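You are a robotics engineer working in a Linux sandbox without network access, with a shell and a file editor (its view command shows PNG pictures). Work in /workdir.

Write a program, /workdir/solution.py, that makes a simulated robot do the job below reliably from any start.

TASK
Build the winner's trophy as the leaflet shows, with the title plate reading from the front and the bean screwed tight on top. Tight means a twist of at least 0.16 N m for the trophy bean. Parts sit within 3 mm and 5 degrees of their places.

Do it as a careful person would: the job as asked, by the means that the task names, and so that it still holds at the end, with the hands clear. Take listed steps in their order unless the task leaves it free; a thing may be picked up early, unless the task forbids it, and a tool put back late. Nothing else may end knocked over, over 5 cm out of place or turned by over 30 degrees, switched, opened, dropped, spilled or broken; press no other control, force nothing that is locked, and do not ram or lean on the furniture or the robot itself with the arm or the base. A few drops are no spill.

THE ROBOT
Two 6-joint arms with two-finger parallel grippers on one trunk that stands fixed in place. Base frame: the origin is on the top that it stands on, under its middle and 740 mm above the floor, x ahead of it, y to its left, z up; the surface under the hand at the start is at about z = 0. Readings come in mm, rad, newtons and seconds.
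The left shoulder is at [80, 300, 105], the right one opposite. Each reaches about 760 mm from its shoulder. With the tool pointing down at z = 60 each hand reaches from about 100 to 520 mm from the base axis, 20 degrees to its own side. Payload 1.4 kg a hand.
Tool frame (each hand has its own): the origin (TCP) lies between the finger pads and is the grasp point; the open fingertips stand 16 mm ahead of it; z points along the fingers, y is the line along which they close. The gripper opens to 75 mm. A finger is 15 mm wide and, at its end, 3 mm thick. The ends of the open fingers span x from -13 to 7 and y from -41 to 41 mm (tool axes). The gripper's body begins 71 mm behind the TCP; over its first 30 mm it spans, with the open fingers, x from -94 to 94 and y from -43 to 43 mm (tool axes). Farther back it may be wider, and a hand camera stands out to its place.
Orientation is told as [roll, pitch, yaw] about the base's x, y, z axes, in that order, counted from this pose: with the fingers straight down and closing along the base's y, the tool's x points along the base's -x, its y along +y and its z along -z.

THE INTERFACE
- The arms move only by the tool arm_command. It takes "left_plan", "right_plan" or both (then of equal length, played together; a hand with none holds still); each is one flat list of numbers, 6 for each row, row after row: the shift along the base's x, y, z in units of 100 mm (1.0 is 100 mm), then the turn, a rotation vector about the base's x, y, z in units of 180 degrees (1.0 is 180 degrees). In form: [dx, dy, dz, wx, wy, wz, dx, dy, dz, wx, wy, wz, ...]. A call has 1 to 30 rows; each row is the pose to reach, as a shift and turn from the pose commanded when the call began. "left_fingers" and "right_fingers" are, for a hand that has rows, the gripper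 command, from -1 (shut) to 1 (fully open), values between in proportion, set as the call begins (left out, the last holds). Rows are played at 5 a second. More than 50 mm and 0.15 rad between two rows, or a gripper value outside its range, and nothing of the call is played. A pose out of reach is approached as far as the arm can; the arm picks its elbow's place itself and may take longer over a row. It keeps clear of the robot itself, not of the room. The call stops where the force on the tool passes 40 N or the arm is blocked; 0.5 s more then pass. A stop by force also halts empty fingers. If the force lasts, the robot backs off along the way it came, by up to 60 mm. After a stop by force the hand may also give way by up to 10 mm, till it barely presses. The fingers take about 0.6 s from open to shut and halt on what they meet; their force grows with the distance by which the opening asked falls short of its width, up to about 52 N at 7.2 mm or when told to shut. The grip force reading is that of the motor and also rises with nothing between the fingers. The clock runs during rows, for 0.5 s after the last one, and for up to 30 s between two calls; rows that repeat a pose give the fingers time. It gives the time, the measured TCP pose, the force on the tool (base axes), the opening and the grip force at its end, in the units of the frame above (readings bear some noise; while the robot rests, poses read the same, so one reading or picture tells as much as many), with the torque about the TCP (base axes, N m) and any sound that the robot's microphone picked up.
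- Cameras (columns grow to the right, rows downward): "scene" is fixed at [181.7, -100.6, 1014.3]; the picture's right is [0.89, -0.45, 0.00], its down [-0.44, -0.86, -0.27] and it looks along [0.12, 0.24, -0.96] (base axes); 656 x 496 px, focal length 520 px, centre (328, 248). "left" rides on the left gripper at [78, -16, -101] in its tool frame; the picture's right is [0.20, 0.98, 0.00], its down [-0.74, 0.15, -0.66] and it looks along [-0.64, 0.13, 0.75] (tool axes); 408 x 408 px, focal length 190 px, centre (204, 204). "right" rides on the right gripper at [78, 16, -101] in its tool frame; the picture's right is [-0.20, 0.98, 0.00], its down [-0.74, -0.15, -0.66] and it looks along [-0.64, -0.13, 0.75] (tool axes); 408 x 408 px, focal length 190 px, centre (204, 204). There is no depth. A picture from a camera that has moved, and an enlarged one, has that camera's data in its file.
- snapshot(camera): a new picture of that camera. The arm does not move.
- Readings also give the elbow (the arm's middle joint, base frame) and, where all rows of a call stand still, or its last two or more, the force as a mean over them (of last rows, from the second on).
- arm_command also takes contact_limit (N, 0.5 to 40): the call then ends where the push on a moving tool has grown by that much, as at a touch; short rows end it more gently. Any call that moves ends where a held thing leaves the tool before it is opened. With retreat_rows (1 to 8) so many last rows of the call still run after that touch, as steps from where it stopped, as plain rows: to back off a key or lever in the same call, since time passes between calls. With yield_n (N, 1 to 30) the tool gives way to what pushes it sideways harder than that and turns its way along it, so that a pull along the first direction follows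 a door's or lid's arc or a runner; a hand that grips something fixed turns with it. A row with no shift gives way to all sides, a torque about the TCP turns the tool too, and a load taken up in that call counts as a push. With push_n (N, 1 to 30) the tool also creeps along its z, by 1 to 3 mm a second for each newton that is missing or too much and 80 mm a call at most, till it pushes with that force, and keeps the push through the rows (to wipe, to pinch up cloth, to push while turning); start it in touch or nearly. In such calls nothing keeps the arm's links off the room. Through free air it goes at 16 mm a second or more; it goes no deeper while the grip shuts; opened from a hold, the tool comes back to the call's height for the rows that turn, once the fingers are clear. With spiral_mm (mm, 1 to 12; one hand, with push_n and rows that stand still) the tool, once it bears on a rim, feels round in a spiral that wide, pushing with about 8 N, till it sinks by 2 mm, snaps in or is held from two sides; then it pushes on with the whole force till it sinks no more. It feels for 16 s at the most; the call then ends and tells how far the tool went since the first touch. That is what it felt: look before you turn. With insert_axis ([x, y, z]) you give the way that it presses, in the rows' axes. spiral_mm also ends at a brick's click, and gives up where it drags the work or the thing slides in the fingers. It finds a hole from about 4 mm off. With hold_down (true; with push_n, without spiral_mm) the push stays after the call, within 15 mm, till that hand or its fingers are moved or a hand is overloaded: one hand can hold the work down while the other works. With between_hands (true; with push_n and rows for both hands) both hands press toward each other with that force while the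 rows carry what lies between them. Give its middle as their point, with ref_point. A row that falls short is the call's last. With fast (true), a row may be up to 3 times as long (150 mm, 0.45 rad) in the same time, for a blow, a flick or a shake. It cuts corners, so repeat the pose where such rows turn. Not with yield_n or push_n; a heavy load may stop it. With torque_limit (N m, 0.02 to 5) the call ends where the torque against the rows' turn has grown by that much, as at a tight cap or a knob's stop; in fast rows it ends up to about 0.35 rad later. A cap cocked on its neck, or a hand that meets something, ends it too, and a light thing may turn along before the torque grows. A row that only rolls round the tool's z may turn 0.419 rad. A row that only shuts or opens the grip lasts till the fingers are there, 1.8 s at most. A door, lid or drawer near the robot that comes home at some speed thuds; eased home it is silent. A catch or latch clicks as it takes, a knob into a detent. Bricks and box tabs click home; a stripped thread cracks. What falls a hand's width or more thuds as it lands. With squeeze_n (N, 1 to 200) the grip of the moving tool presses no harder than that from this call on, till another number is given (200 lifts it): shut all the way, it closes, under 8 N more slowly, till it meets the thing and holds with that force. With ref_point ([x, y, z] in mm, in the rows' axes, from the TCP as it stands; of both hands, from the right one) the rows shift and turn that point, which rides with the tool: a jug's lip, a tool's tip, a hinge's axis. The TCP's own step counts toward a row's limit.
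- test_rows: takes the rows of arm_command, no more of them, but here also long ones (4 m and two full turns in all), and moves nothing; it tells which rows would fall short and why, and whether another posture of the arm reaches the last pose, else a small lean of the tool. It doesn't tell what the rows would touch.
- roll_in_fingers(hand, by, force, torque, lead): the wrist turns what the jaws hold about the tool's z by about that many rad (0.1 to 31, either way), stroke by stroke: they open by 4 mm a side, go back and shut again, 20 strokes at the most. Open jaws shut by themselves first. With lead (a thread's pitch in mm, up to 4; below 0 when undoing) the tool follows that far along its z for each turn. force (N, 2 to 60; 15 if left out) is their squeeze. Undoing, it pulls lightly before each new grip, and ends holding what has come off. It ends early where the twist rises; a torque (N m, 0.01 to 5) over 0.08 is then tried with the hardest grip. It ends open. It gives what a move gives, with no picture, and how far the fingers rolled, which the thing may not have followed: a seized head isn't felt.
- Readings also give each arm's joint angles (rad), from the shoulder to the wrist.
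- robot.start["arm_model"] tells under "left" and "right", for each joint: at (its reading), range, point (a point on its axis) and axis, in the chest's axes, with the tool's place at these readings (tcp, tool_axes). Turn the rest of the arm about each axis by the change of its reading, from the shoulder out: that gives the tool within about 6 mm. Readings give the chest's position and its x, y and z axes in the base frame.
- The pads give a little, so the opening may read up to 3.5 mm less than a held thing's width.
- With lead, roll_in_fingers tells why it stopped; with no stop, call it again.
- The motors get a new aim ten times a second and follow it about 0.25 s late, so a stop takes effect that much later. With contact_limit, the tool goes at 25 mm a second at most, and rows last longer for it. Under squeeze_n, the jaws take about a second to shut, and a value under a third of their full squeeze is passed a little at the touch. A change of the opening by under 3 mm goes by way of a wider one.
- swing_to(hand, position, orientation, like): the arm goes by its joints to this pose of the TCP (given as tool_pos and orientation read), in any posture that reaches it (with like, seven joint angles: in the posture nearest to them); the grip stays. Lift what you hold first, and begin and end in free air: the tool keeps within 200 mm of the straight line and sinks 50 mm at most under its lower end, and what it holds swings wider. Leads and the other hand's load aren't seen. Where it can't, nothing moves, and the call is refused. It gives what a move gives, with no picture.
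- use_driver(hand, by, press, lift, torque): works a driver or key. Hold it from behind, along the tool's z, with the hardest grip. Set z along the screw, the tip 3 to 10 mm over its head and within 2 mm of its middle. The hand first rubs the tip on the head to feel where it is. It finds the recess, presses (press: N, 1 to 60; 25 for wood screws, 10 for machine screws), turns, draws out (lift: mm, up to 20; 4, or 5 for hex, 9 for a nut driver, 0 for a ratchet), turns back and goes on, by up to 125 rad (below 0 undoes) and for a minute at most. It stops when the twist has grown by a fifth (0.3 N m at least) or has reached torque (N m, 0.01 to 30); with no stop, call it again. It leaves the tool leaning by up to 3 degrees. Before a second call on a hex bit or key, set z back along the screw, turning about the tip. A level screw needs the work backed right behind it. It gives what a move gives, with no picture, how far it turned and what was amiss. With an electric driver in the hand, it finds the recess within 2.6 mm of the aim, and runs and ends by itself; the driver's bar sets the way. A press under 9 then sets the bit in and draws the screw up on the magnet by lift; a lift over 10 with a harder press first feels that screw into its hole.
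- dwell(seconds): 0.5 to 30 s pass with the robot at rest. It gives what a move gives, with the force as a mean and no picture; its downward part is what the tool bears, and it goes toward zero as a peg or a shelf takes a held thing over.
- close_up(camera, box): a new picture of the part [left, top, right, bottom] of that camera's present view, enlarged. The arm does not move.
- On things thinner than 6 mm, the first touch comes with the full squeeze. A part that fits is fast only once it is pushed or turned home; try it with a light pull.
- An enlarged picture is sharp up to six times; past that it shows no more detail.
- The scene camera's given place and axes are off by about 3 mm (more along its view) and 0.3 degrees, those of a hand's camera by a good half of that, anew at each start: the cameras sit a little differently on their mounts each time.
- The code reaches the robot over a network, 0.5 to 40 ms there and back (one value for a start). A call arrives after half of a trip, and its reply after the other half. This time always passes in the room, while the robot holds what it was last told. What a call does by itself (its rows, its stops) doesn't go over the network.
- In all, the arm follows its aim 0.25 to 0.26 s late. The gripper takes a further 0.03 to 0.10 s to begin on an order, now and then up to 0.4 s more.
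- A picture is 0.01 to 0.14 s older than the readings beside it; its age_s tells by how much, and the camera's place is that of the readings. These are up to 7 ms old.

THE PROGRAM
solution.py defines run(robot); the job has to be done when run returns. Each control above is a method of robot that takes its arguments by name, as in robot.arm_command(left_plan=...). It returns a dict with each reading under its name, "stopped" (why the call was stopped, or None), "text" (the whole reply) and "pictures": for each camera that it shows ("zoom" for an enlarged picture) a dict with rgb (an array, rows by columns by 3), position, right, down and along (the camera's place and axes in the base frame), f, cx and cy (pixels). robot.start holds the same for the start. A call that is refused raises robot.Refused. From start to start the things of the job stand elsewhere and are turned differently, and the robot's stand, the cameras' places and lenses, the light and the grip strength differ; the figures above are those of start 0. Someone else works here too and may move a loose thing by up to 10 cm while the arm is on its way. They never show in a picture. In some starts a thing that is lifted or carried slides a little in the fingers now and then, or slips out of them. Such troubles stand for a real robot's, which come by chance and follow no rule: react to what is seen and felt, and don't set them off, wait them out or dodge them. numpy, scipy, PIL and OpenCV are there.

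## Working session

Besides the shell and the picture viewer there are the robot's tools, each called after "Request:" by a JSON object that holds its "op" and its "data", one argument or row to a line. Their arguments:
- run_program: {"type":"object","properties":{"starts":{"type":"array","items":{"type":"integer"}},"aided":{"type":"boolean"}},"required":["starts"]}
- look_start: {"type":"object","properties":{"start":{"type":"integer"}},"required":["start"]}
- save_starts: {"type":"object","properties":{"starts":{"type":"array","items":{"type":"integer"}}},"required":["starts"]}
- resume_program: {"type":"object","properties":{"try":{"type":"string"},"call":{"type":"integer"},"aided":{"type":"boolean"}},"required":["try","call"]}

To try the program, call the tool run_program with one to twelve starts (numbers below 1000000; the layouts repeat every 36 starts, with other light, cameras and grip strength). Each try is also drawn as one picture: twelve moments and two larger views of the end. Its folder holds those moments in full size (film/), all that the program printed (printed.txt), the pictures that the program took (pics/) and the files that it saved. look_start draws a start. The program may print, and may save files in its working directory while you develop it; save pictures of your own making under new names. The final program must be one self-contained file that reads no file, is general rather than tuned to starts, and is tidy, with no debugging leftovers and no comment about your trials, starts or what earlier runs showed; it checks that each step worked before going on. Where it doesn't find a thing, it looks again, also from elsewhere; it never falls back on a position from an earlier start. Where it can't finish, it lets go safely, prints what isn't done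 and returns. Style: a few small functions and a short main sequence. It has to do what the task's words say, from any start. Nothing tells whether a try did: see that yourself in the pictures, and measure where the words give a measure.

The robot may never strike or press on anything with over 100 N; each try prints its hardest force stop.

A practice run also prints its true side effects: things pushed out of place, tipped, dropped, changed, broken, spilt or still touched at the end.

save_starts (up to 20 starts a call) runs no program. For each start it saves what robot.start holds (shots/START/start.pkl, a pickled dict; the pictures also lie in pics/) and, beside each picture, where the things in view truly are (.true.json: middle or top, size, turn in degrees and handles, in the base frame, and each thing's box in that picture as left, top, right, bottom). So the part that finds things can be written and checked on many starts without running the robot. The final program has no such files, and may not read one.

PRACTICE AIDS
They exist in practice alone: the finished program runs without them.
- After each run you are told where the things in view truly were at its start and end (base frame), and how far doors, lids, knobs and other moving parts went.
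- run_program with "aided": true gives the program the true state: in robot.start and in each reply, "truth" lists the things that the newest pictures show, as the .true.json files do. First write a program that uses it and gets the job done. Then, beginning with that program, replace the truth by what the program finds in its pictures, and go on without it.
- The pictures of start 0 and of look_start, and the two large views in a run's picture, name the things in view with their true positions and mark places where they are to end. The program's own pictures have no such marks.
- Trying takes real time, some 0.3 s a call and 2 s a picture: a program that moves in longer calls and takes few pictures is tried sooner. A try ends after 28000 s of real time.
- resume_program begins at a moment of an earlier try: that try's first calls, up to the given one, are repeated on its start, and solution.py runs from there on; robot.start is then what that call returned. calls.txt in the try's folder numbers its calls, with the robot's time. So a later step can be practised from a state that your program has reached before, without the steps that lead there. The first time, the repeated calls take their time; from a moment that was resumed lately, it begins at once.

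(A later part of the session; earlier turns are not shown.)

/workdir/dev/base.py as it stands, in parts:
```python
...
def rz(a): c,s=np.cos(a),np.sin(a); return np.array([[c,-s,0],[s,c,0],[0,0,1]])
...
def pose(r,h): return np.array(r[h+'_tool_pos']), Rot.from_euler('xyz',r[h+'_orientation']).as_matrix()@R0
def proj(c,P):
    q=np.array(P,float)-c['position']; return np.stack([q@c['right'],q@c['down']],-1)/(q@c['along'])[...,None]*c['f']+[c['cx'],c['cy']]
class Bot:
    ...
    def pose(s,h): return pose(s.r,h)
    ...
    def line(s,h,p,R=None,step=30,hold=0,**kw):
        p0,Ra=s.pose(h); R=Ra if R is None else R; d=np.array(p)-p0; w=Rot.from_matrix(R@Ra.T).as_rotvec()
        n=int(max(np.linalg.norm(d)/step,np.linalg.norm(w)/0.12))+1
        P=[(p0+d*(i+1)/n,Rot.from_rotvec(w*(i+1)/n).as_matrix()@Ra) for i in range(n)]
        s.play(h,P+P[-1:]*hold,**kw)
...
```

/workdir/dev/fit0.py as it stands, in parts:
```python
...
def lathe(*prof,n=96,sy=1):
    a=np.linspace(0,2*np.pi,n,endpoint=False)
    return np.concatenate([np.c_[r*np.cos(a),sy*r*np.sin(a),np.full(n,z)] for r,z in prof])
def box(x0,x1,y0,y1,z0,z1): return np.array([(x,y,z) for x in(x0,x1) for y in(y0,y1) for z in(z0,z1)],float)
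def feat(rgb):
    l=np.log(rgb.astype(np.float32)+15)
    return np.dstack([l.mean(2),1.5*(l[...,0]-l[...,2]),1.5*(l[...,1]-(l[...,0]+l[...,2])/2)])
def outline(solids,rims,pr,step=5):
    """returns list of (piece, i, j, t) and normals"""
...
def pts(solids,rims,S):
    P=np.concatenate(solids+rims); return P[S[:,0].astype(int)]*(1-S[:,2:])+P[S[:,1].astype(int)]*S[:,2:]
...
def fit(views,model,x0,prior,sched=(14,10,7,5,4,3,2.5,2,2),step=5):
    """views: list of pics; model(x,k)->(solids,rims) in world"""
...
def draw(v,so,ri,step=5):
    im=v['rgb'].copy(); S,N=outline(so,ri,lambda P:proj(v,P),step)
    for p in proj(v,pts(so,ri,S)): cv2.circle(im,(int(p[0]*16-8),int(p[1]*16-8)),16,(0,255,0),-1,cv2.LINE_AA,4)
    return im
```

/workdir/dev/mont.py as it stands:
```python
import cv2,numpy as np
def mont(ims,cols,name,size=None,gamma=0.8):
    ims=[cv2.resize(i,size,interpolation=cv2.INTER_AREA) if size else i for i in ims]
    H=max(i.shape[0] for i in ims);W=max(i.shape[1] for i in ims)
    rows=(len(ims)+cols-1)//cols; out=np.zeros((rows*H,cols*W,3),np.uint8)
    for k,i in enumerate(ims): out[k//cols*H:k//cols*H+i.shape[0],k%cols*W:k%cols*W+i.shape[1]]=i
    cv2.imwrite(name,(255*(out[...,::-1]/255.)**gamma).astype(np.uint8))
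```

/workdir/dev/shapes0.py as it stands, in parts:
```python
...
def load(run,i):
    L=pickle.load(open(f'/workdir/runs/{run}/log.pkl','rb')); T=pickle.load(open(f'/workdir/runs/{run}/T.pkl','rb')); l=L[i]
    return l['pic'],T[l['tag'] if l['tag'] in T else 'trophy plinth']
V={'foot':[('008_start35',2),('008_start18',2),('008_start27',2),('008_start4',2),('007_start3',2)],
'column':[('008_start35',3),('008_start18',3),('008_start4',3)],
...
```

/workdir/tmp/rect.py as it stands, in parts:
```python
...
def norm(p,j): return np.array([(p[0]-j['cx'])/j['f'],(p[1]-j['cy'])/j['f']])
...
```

View /workdir/tmp/a.png

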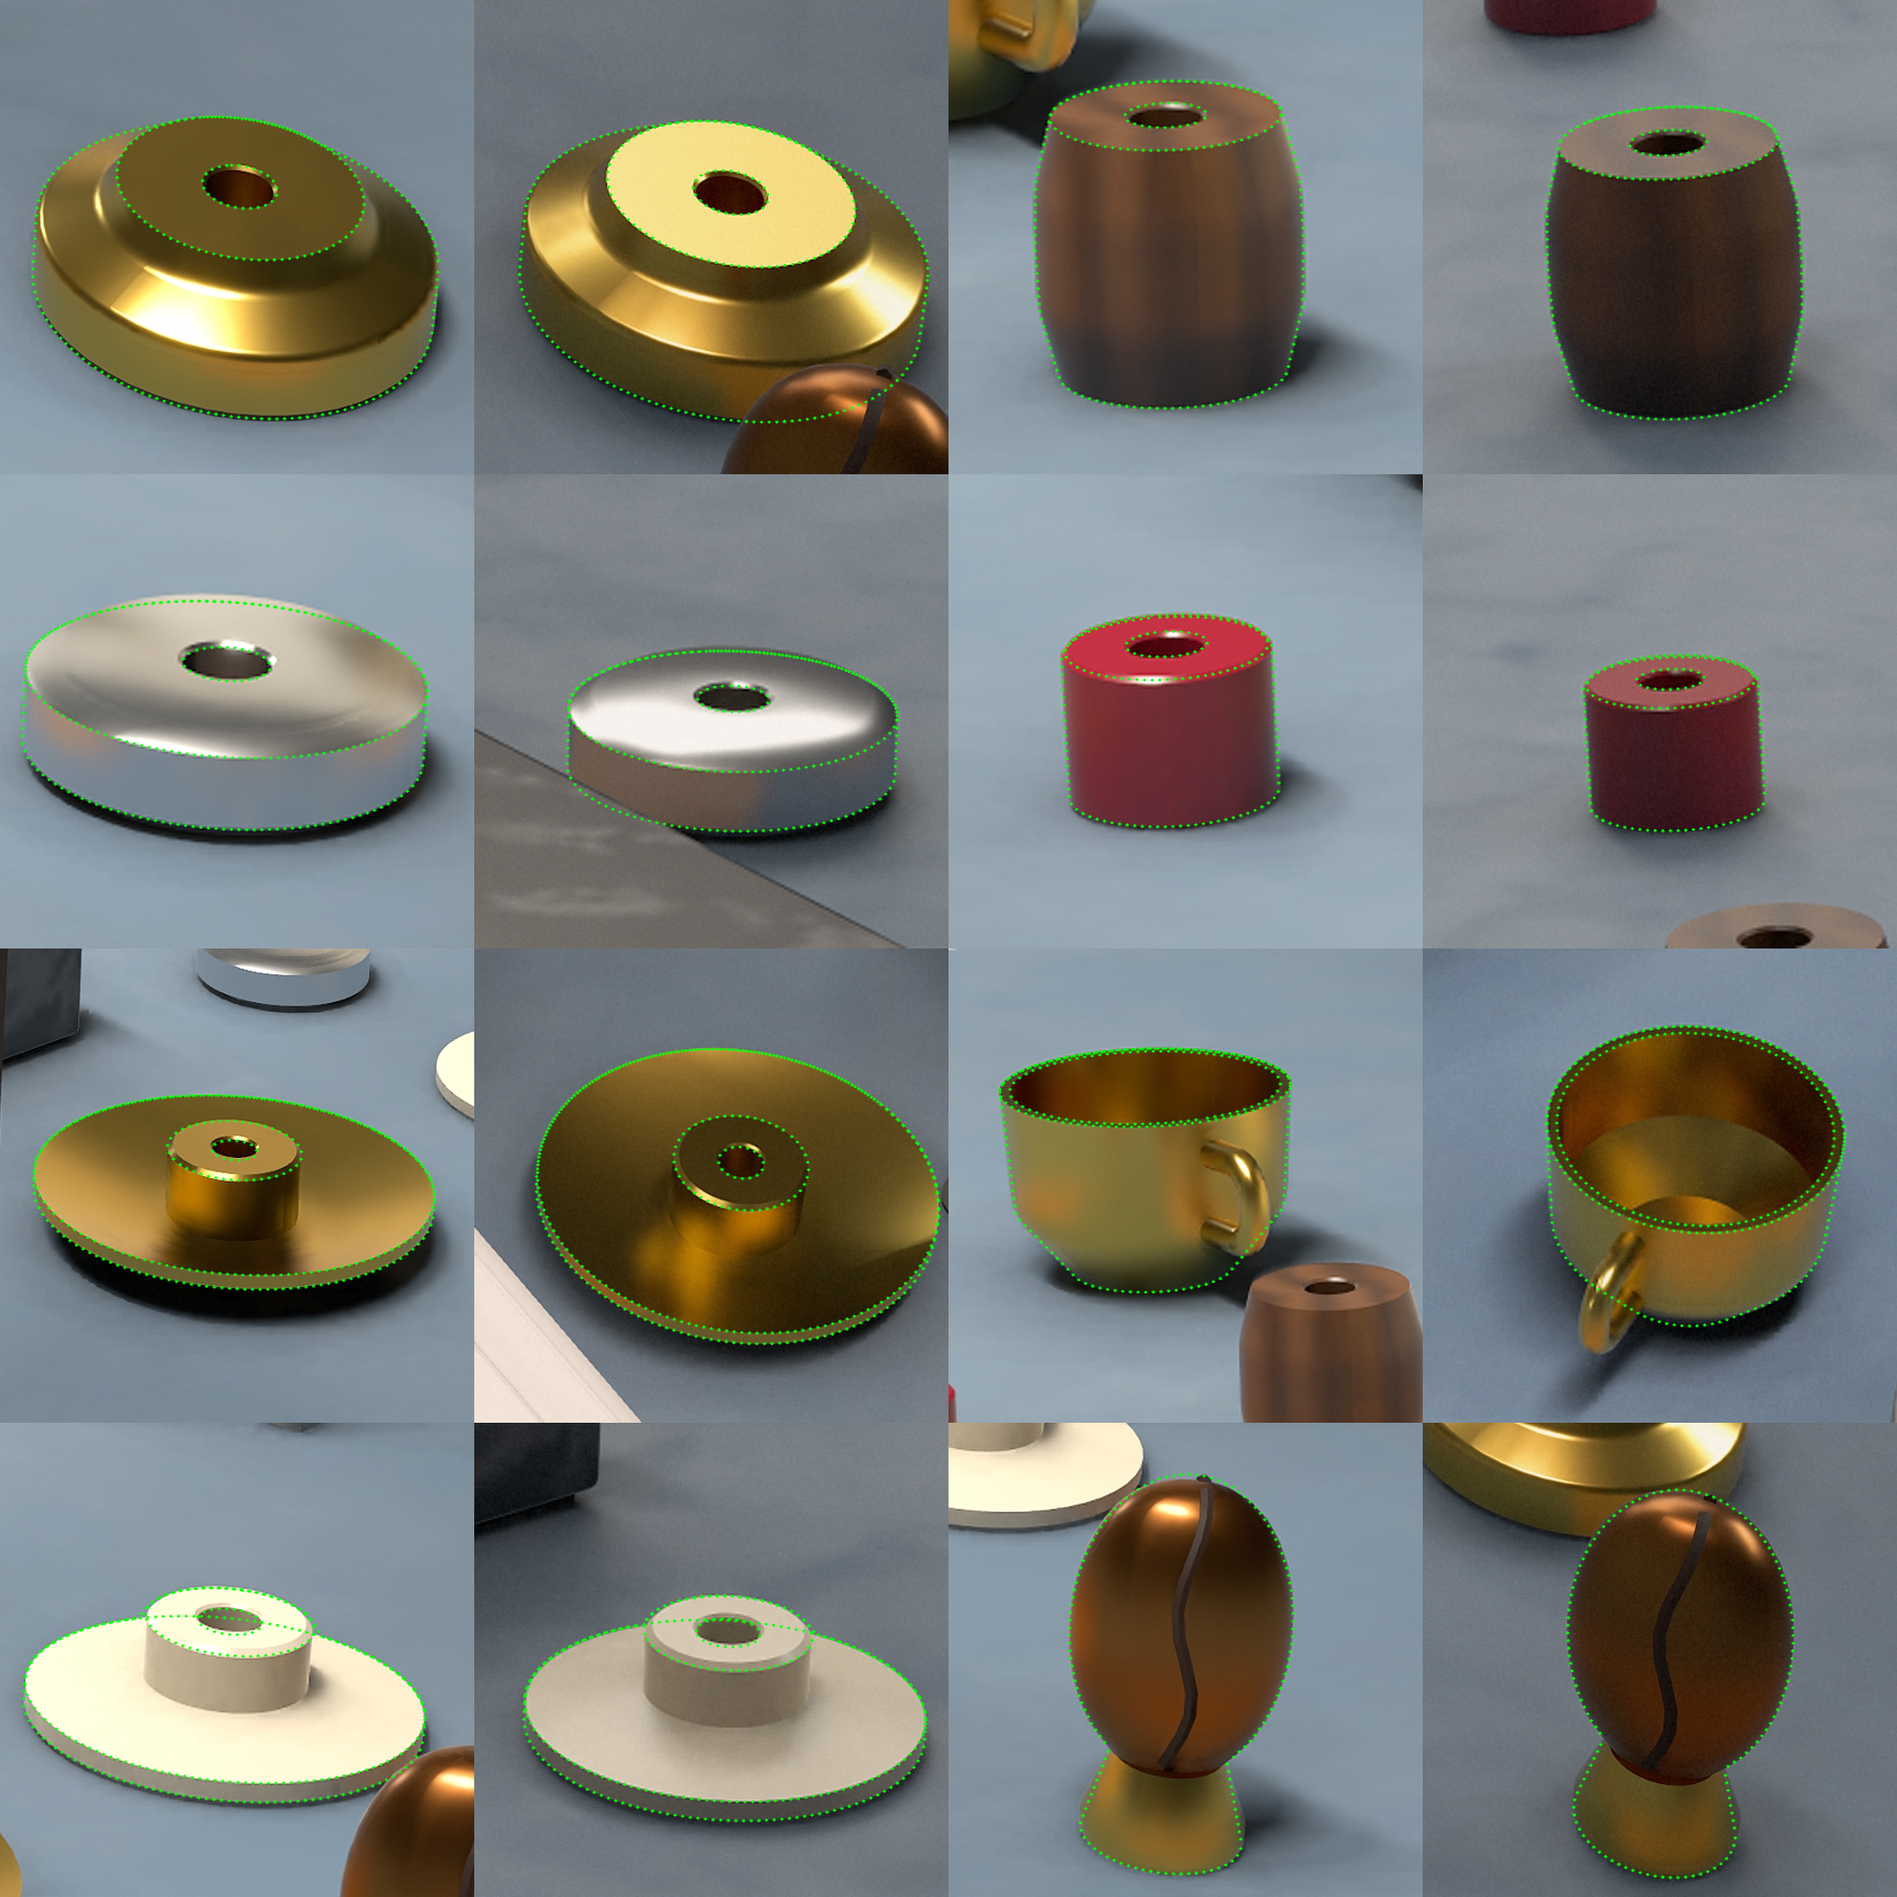

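```bash
cd /workdir/dev; cat > plinth0.py <<'EOF'
from fit0 import *
def load(run,i):
    L=pickle.load(open(f'/workdir/runs/{run}/log.pkl','rb')); T=pickle.load(open(f'/workdir/runs/{run}/T.pkl','rb')); l=L[i]
    return l['pic'],T['trophy plinth'],run
V=[(r,i) for r in('008_start4','008_start27','007_start9') for i in(10,11,12,13)]+[('008_start18',10),('008_start18',11),('007_start3',10),('007_start3',11),('007_start3',13)]
vs,ts,rs=zip(*[load(*v) for v in V]); U=sorted(set(rs))
a0=[40,12,3.7,-50,6,49,10,65,58,3.5]; na=len(a0)
def f(a):
    H,rxo,rr,sx,sw,sl,sh,bx,by,iw=a
    return [box(-bx,bx,-by,by,0.5,H),lathe((rr,H),(rr,189),n=24)+[rxo,0,0],lathe((4,189),(4,209.5),(3,211),n=24)+[rxo,0,0]],[box(-bx,bx,-by,by,H,H),box(sx-sw,sx+sw,-sl,sl,H,H+sh),box(sx-iw,sx+iw,-sl+3,sl-3,H+sh,H+sh)]
def model(x,k):
    so,ri=f(x[:na]); t=ts[k]; j=U.index(rs[k]); o=x[na+6*j:na+6*j+6]; R=Rot.from_rotvec(o[3:]/1000).as_matrix(); c=np.array(t['centre'])*[1,1,0]+o[:3]
    return [P@R.T+c for P in so],[P@R.T+c for P in ri]
x=np.r_[a0,np.zeros(6*len(U))]
pr=np.r_[np.full(na,2.),np.tile([8,8,3,4,4,8],len(U))]
big=[k for k in range(len(vs)) if V[k][1]==10]
x,data,m=fit([vs[k] for k in big],lambda x,k:model(x,big[k]),x,pr,sched=(25,20,14,10,7,5,4,3,2),step=8); print(x,m)
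x,data,m=fit(vs,model,x,pr,sched=(8,6,5,4,3,2),step=8); print(x,m)
mont([draw(vs[k],*model(x,k),step=8)[:,80:576] for k in (0,2,4,6,7,10,13,16)],4,'/workdir/tmp/a.png')
EOF
time python3 plinth0.py
```

```text
[  43.91    7.15    4.01  -50.94    2.65   50.4     6.36   64.57   58.18    1.51  -24.65   67.68   70.62  -74.82 -147.59  -48.88    8.52    9.83  -22.81
   46.61  -91.81    0.07   34.97   41.    -26.44   -3.28    5.34    6.91   38.7   -32.93  -55.17   19.63   41.44   13.03    5.27    0.11   -2.85   -2.52
  -28.08   -3.49] 0.3145183781875954
[  45.26    7.27    3.9   -48.94    2.47   48.33    5.74   62.25   56.03    1.75  -38.34   89.18   92.63 -100.05 -163.34  -56.19    2.22    5.65   14.68
   38.86 -104.3     1.09   29.1    32.3   -22.94    8.99   -6.34   18.59   27.02  -23.67  -42.09   -7.56   16.61   -7.13   -2.42   -0.73   29.43    0.24
  -38.24   -2.73] 0.4060643862358343
real	0m14.011s
user	0m15.517s
sys	0m0.299s
```

View /workdir/tmp/a.png

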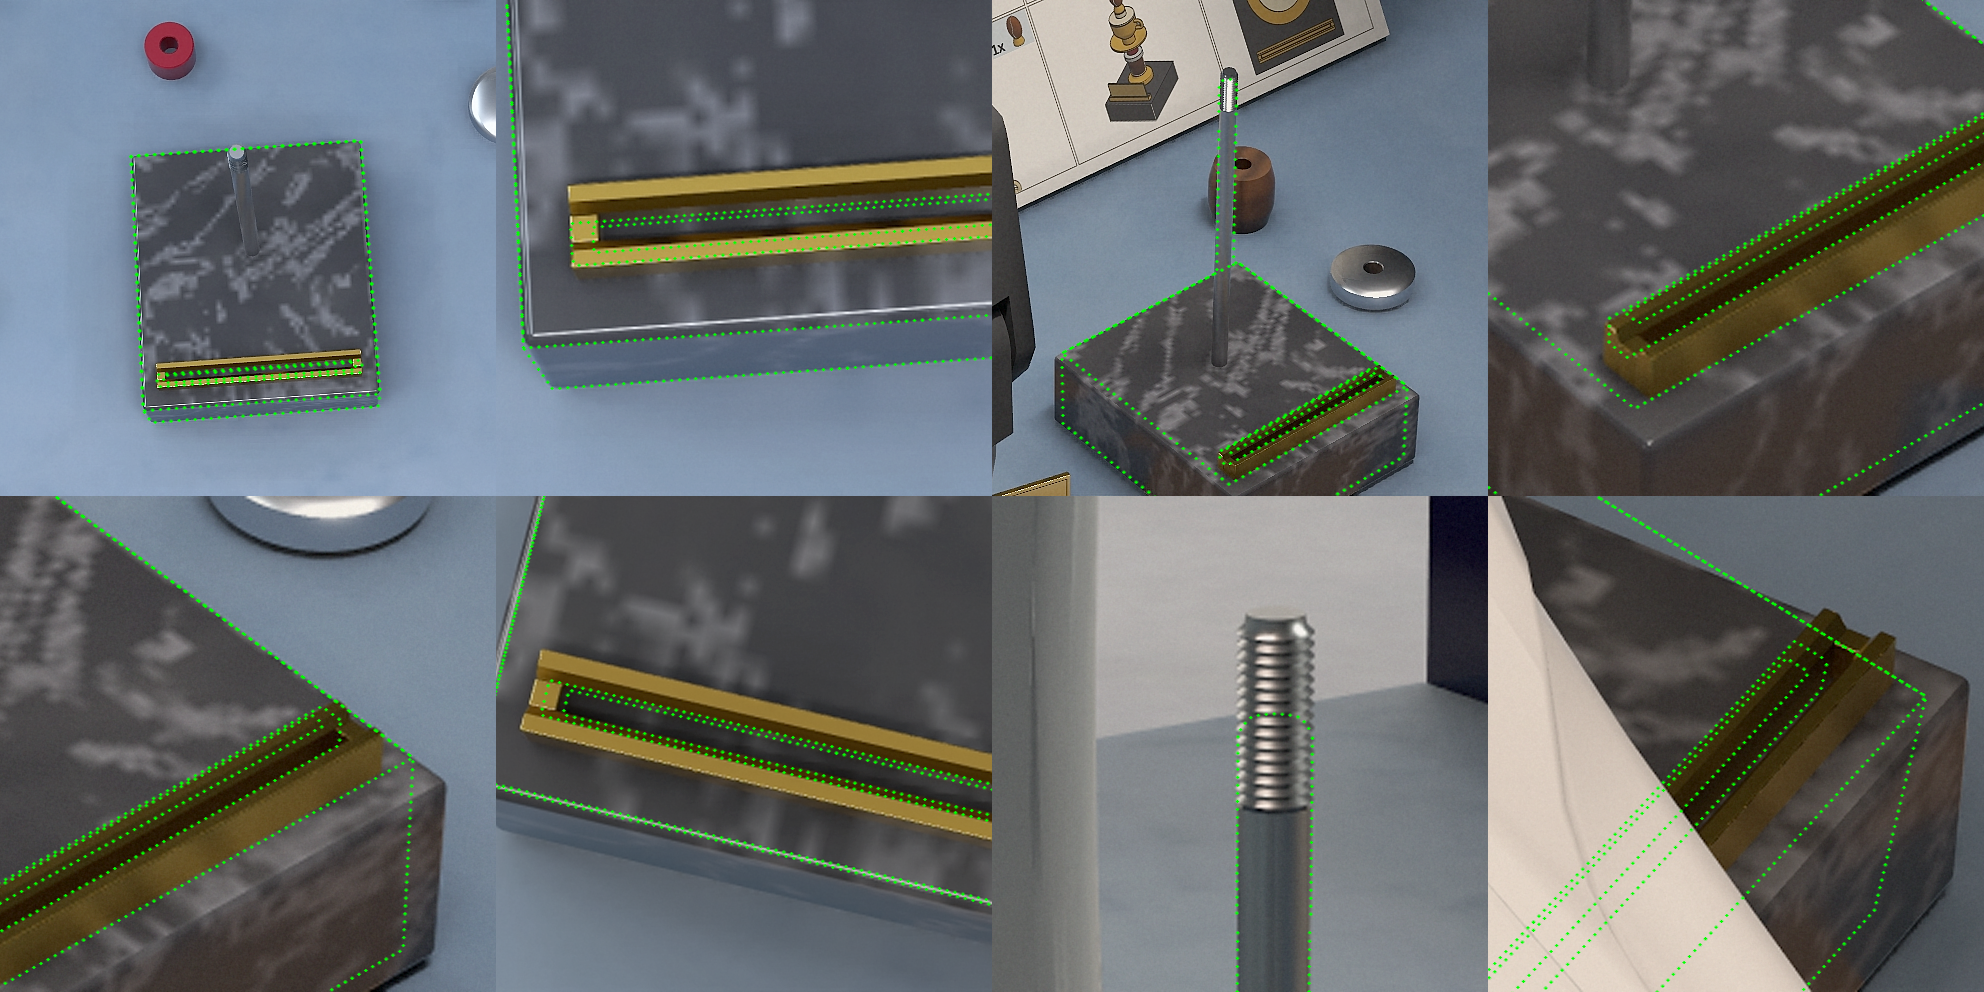

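```bash
cd /workdir/dev; cat > plinth1.py <<'EOF'
from fit0 import *
def load(run,i):
    L=pickle.load(open(f'/workdir/runs/{run}/log.pkl','rb')); T=pickle.load(open(f'/workdir/runs/{run}/T.pkl','rb')); l=L[i]
    return l['pic'],np.array(T['trophy plinth']['centre'])*[1,1,0]
def rect(v,o,u,w,a0,a1,b0,b1,s):
    A,B=np.meshgrid(np.arange(a0,a1,1/s),np.arange(b1,b0,-1/s)); P=o+A[...,None]*np.array(u)+B[...,None]*np.array(w)
    q=(proj(v,P)-.5).astype(np.float32); im=cv2.remap(v['rgb'],q[...,0],q[...,1],cv2.INTER_CUBIC)
    st=10 if s<8 else 5
    for a in range(int(np.ceil(a0/st))*st,a1,st): x=int((a-a0)*s); cv2.line(im,(x,0),(x,8),(0,255,0)); cv2.putText(im,str(a),(x-8,20),0,.33,(0,255,0)); im[::4,x]=(0,255,0)
    for b in range(int(np.ceil(b0/st))*st+st,b1,st): y=int((b1-b)*s); cv2.putText(im,str(b),(2,y+4),0,.33,(0,255,0)); im[y,::4]=(0,255,0)
    return im
v,c=load('008_start4',10); a=rect(v,c+[0,0,40],[0,-1,0],[1,0,0],-75,75,-80,80,4)
v,c=load('008_start4',12); b=rect(v,c+[0,0,48],[0,-1,0],[1,0,0],-65,-25,-75,-35,15)
v,c=load('008_start18',10); d=c-v['position']; d[2]=0; d/=np.linalg.norm(d); e=rect(v,c+[8,0,0],[d[1],-d[0],0],[0,0,1],-60,100,-20,220,2.7)
mont([a,b,e],3,'/workdir/tmp/a.png')
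EOF
python3 plinth1.py
```

```text
(no output)
```

View /workdir/tmp/a.png

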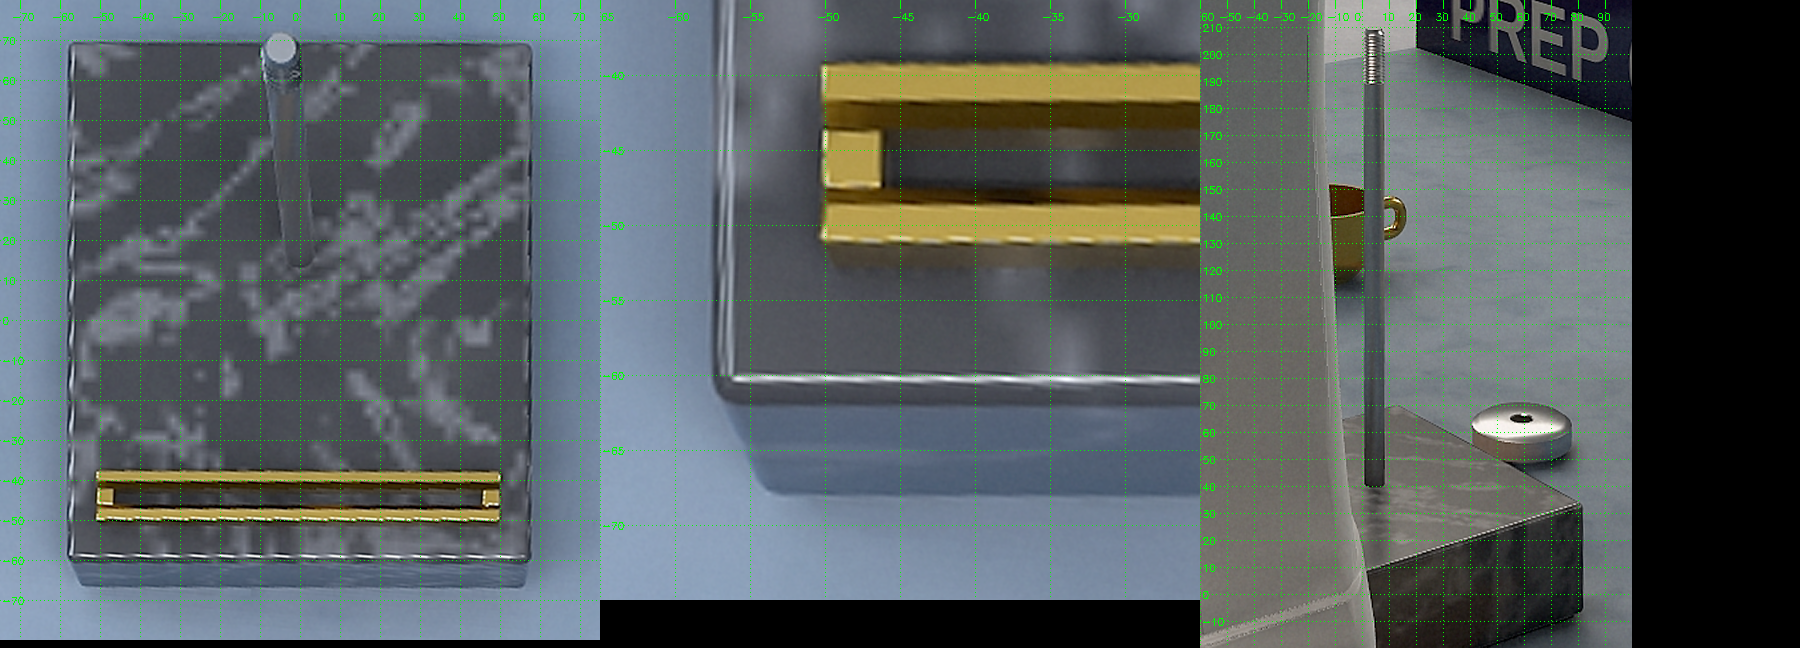

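```bash
cd /workdir/dev; python3 - <<'EOF'
s=open('plinth0.py').read()
s=s.replace("a0=[40,12,3.7,-50,6,49,10,65,58,3.5]","a0=[42,12.5,3.7,-50,6,50,9,65,58,3.5]").replace("[box(-bx,bx,-by,by,H,H),","[").replace("box(sx-iw,sx+iw,-sl+3,sl-3,H+sh,H+sh)","box(sx-iw,sx+iw,-sl,sl,H+sh,H+sh)")
s=s.replace("pr=np.r_[np.full(na,2.),np.tile([8,8,3,4,4,8],len(U))]","""pr=np.r_[np.full(na,.5),np.tile([1,1,.3,.3,.3,.3],len(U))]; pr[7:9]=.003
for k,v in enumerate(vs):
    if V[k][1]!=10: continue
    F=cv2.GaussianBlur(feat(v['rgb']),(0,0),1.5); gx=cv2.Sobel(F,-1,1,0);gy=cv2.Sobel(F,-1,0,1)
    so,ri=model(x,k); S,N=outline(so,ri,lambda P:proj(v,P)); X=pts(so,ri,S); best=(-1,)
    for dx in np.arange(-22,22,.5):
        for dy in np.arange(-22,22,.5):
            p=np.clip(proj(v,X+[dx,dy,0]).astype(int),0,[655,495]); g=np.linalg.norm(gx[p[:,1],p[:,0]]*N[:,:1]+gy[p[:,1],p[:,0]]*N[:,1:],axis=1)
            best=max(best,((g/(g+.3)).mean(),dx,dy))
    j=U.index(rs[k]); x[na+6*j:na+6*j+2]=best[1:]; print(best)
""").replace("sched=(25,20,14,10,7,5,4,3,2)","sched=(5,4,3,2)")
open('plinth0.py','w').write(s)
EOF
python3 plinth0.py
```

```text
(np.float64(0.7812435610404669), np.float64(4.5), np.float64(0.0))
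(np.float64(0.671446748636103), np.float64(-10.5), np.float64(10.0))
(np.float64(0.7327199538107725), np.float64(0.5), np.float64(6.0))
(np.float64(0.3873087015871003), np.float64(-3.5), np.float64(-6.0))
(np.float64(0.3643336795243753), np.float64(-4.0), np.float64(-1.5))
[ 41.95  11.79   3.83 -50.04   5.89  50.05   8.84  64.99  58.     3.48  -3.72  -0.93  -0.29   0.61  -0.92   0.1    0.65   6.79  -2.16   0.52  -0.06  -0.01
   0.25  -1.54  -2.38   1.11   0.32  -0.13   3.7   -2.96 -16.53   3.66   6.89   0.9    5.33   0.21  -3.75   0.17  -4.24  -1.36] 0.2656826761785173
[ 41.81  12.23   3.8  -50.18   6.02  50.     8.85  64.95  58.     3.46  -1.41  -5.46  -4.41   5.99   1.76  -2.53   0.27   6.04   0.59   1.05   0.82  -0.78
   5.92   6.63  -5.58  -1.61   0.22  -0.04   4.75  -3.82 -17.43   7.1    7.43   5.18   5.93   0.03  -5.63  -0.54  -7.42  -2.77] 0.2001666263777787
```

View /workdir/tmp/a.png

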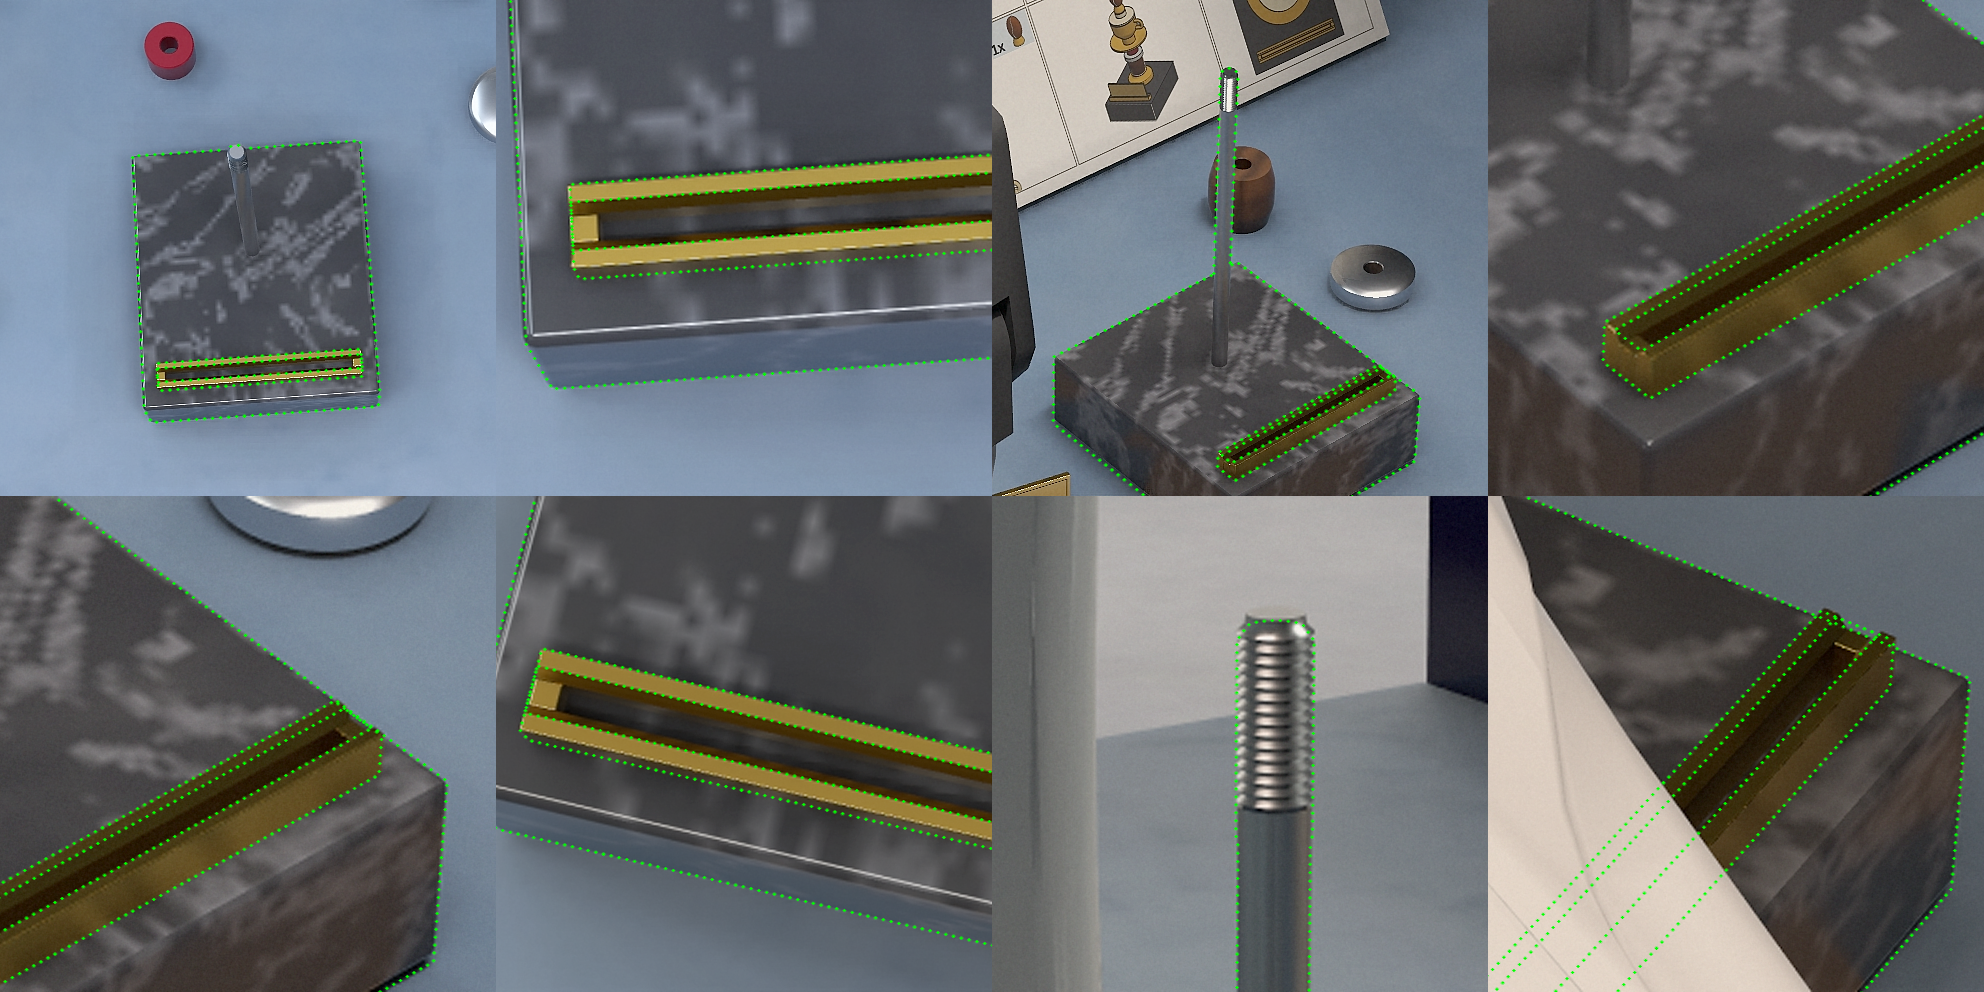

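```bash
cd /workdir/dev; cat > models.py <<'EOF'
from fit0 import *
def L(*p,**k): return lathe(*p,n=32,**k)
SH={'foot':([L((27.8,0),(27.8,9.5),(17,18))],[L((17,18))]),
'column':([L((14.5,0),(16.5,8.5),(17,17),(16.5,25.5),(14.5,34))],[L((14.5,34))]),
'collar':([L((21,2),(21,10),(19,12))],[L((21,10.3))]),
'stem':([L((13,0),(13,19),(12,20))],[]),
'saucer':([L((42,9.5),(42,12.5),(15,0))],[L((14,19.5))]),
'cup':([L((29,38),(27,13.5),(16,0))],[L((29,38))]),
'lid':([L((29,0),(29,3),(12,7)),L((12,7),(12,17))],[]),
'bean':([L((11.5,0),(8.3,14)),L(*[(15.5*np.cos(t),34+23.5*np.sin(t)) for t in np.linspace(-1.5,1.5,13)],sy=.7)],[]),
'plinth':([box(-65,65,-58,58,0.5,42),L((3.8,42),(3.8,189))+[12,0,0],L((4,189),(4,209.5),(3,211))+[12,0,0]],[box(-56,-44,-50,50,42,51)])}
def world(T,names=None):
    so,ri=[],[]
    for t in T:
        n=t['name'].split()[-1]
        if n not in SH or (names and n not in names): continue
        R=rz(np.radians(t['yaw']+(90 if n=='plinth' else 0))); c=np.array(t['centre'])*[1,1,0]-(R@[10,0,0] if n=='cup' else 0)
        so+=[P@R.T+c for P in SH[n][0]]; ri+=[P@R.T+c for P in SH[n][1]]
    return so,ri
EOF
cat > cal0.py <<'EOF'
from models import *
import json
out={}; ims=[]
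for run,s in (('006_start7',7),('006_start43',7),('006_start24',24)):
    Lg=pickle.load(open(f'/workdir/runs/{run}/log.pkl','rb')); T=json.load(open(f'/workdir/shots/{s}/pics/000_scene.true.json'))['things']
    so0,ri0=world(T)
    for i in range(2,len(Lg),2):
        v,z=Lg[i]['pic'],Lg[i+1]['pic']; C=v['position']
        vis=lambda P:((P-C)@v['along']).min()>60 and (np.abs(proj(v,P.mean(0))-204)<215).all() and np.linalg.norm(P.mean(0)-C)<520
        so=[P for P in so0 if vis(P)]; ri=[P for P in ri0 if vis(P)]
        def model(x,k):
            R=Rot.from_rotvec(x[3:]).as_matrix(); f=lambda P:(P-C-x[:3])@R+C
            return [f(P) for P in so],[f(P) for P in ri]
        F=cv2.GaussianBlur(feat(v['rgb']),(0,0),1.5); gx=cv2.Sobel(F,-1,1,0);gy=cv2.Sobel(F,-1,0,1)
        S,N=outline(so,ri,lambda P:proj(v,P),3); X=pts(so,ri,S)-C; A=np.array([v['right'],v['down'],v['along']])
        g=np.radians(np.mgrid[-8:8.1:.5,-8:8.1:.5,-8:8.1:1].reshape(3,-1).T)@A; sc=[]
        for Rm in np.array_split(Rot.from_rotvec(g).as_matrix(),20):
            p=np.clip(proj(v,X@Rm+C).astype(int),0,407); m=np.linalg.norm(gx[p[...,1],p[...,0]]*N[:,:1]+gy[p[...,1],p[...,0]]*N[:,1:],axis=2); sc.append((m/(m+.4)).mean(1))
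        sc=np.concatenate(sc); x=np.r_[0,0,0,g[sc.argmax()]]
        x,_,m=fit([v],model,x,np.array([5,5,5,.03,.03,.03]),sched=(4,3,3,2,2),step=3)
        x,d,m=fit([v,z],model,x,np.array([5,5,5,.03,.03,.03]),sched=(3,2,2,1.5,1.5),step=3)
        h=Lg[i]['cam']; p,R=pose(Lg[i]['r'],h); Rt=Rot.from_rotvec(x[3:]).as_matrix()
        pt=C+x[:3]+Rt@(p-C)
        print(run,h,'%.2f %.2f'%(sc.max(),m),'tcp err',pt-p,'rot(tool)',np.degrees(R.T@x[3:]))
        out.setdefault((run,h),[]).append((p,R,pt,Rt@R,C,C+x[:3]))
        if i%16==2: ims.append(draw(z,*model(x,1),8)[::-1,::-1])
pickle.dump(out,open('cal0.pkl','wb')); mont(ims,5,'/workdir/tmp/a.png',(300,300))
EOF
time python3 cal0.py | awk 'NR%2==1'
```

```text
006_start7 left 0.75 0.60 tcp err [-3.56  8.53 -4.27] rot(tool) [-0.33  2.71 -0.51]
006_start7 left 0.74 0.54 tcp err [-4.95  7.39 -1.81] rot(tool) [ 0.67  2.08 -1.72]
006_start7 left 0.76 0.48 tcp err [-5.04  4.77  0.2 ] rot(tool) [ 1.51  0.4  -2.21]
006_start7 left 0.72 0.50 tcp err [-3.94  7.95 -0.54] rot(tool) [ 1.21  1.71 -1.87]
006_start7 left 0.76 0.58 tcp err [-7.47  4.12 -1.24] rot(tool) [ 1.05  1.26 -1.86]
006_start7 left 0.75 0.50 tcp err [-5.66  7.23 -1.41] rot(tool) [ 0.77  1.96 -1.41]
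006_start7 right 0.72 0.65 tcp err [-9.   -2.74 -2.25] rot(tool) [-0.75 -0.19  0.3 ]
006_start7 right 0.70 0.57 tcp err [-4.34 -0.27  2.73] rot(tool) [ 0.61 -2.01  0.71]
006_start7 right 0.72 0.63 tcp err [-6.57 -0.14 -4.5 ] rot(tool) [-0.84 -0.34  0.44]
006_start7 right 0.72 0.43 tcp err [-6.56 -2.63 -0.98] rot(tool) [-0.7  -1.92  0.45]
006_start7 right 0.70 0.64 tcp err [-4.53  0.07  2.53] rot(tool) [ 0.84 -2.43  0.7 ]
006_start7 right 0.70 0.66 tcp err [-5.71 -0.2  -1.1 ] rot(tool) [-0.5  -1.12  0.67]
006_start43 left 0.79 0.48 tcp err [ 1.76  8.   -7.04] rot(tool) [-0.25  2.36 -0.61]
006_start43 left 0.80 0.44 tcp err [-0.14  5.01 -4.41] rot(tool) [ 0.61  1.98 -1.71]
006_start43 left 0.79 0.39 tcp err [-0.8   0.58 -1.35] rot(tool) [ 1.44  0.35 -2.2 ]
006_start43 left 0.79 0.44 tcp err [ 0.31  4.49 -3.19] rot(tool) [ 1.07  1.64 -1.93]
006_start43 left 0.80 0.42 tcp err [-2.17  1.53 -3.53] rot(tool) [ 1.03  1.19 -1.88]
006_start43 left 0.80 0.44 tcp err [-0.85  4.37 -4.19] rot(tool) [ 0.75  1.8  -1.43]
006_start43 right 0.74 0.59 tcp err [-6.45 -3.73 -1.42] rot(tool) [-1.02  0.37  0.18]
006_start43 right 0.71 0.46 tcp err [-0.97 -4.44  2.65] rot(tool) [ 0.09 -1.89  0.76]
006_start43 right 0.73 0.57 tcp err [-5.18 -3.21 -0.56] rot(tool) [-1.09  0.3   0.47]
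006_start43 right 0.73 0.47 tcp err [-4.6  -4.68  1.1 ] rot(tool) [-0.85 -1.25  0.54]
006_start43 right 0.69 0.59 tcp err [ 0.22 -3.71  2.66] rot(tool) [ 0.07 -2.23  0.69]
006_start43 right 0.72 0.54 tcp err [-2.64 -2.98  0.27] rot(tool) [-0.95 -0.67  0.63]
006_start24 left 0.63 0.46 tcp err [-13.98 -12.24  10.81] rot(tool) [ 2.13 -2.05  0.71]
006_start24 left 0.68 0.39 tcp err [ -8.82 -10.07   7.44] rot(tool) [ 0.21 -3.72  1.69]
006_start24 left 0.68 0.43 tcp err [-2.77 -6.31  8.21] rot(tool) [-1.92 -2.71  3.2 ]
006_start24 left 0.61 0.39 tcp err [-5.28 -8.49  7.34] rot(tool) [-0.59 -3.65  2.23]
006_start24 left 0.74 0.34 tcp err [-7.3  -8.14  8.59] rot(tool) [-1.04 -4.52  2.26]
006_start24 left 0.67 0.36 tcp err [ -8.94 -10.02   8.82] rot(tool) [ 0.08 -4.41  1.74]
006_start24 right 0.67 0.57 tcp err [-8.47  0.77  0.36] rot(tool) [-0.41 -1.69  0.72]
006_start24 right 0.69 0.52 tcp err [-5.6  -4.53  1.77] rot(tool) [ 1.66 -2.03  0.66]
006_start24 right 0.75 0.58 tcp err [-9.53  3.    0.99] rot(tool) [ 0.03 -1.49  1.06]
006_start24 right 0.71 0.44 tcp err [-8.69 -0.69  2.36] rot(tool) [ 0.98 -1.98  0.6 ]
006_start24 right 0.71 0.58 tcp err [-4.4  -2.35  2.56] rot(tool) [ 1.43 -1.69  0.24]
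006_start24 right 0.71 0.59 tcp err [-5.09  1.22  1.15] rot(tool) [ 0.37 -1.76  0.62]
real	1m49.711s
user	1m42.486s
sys	0m7.002s
```

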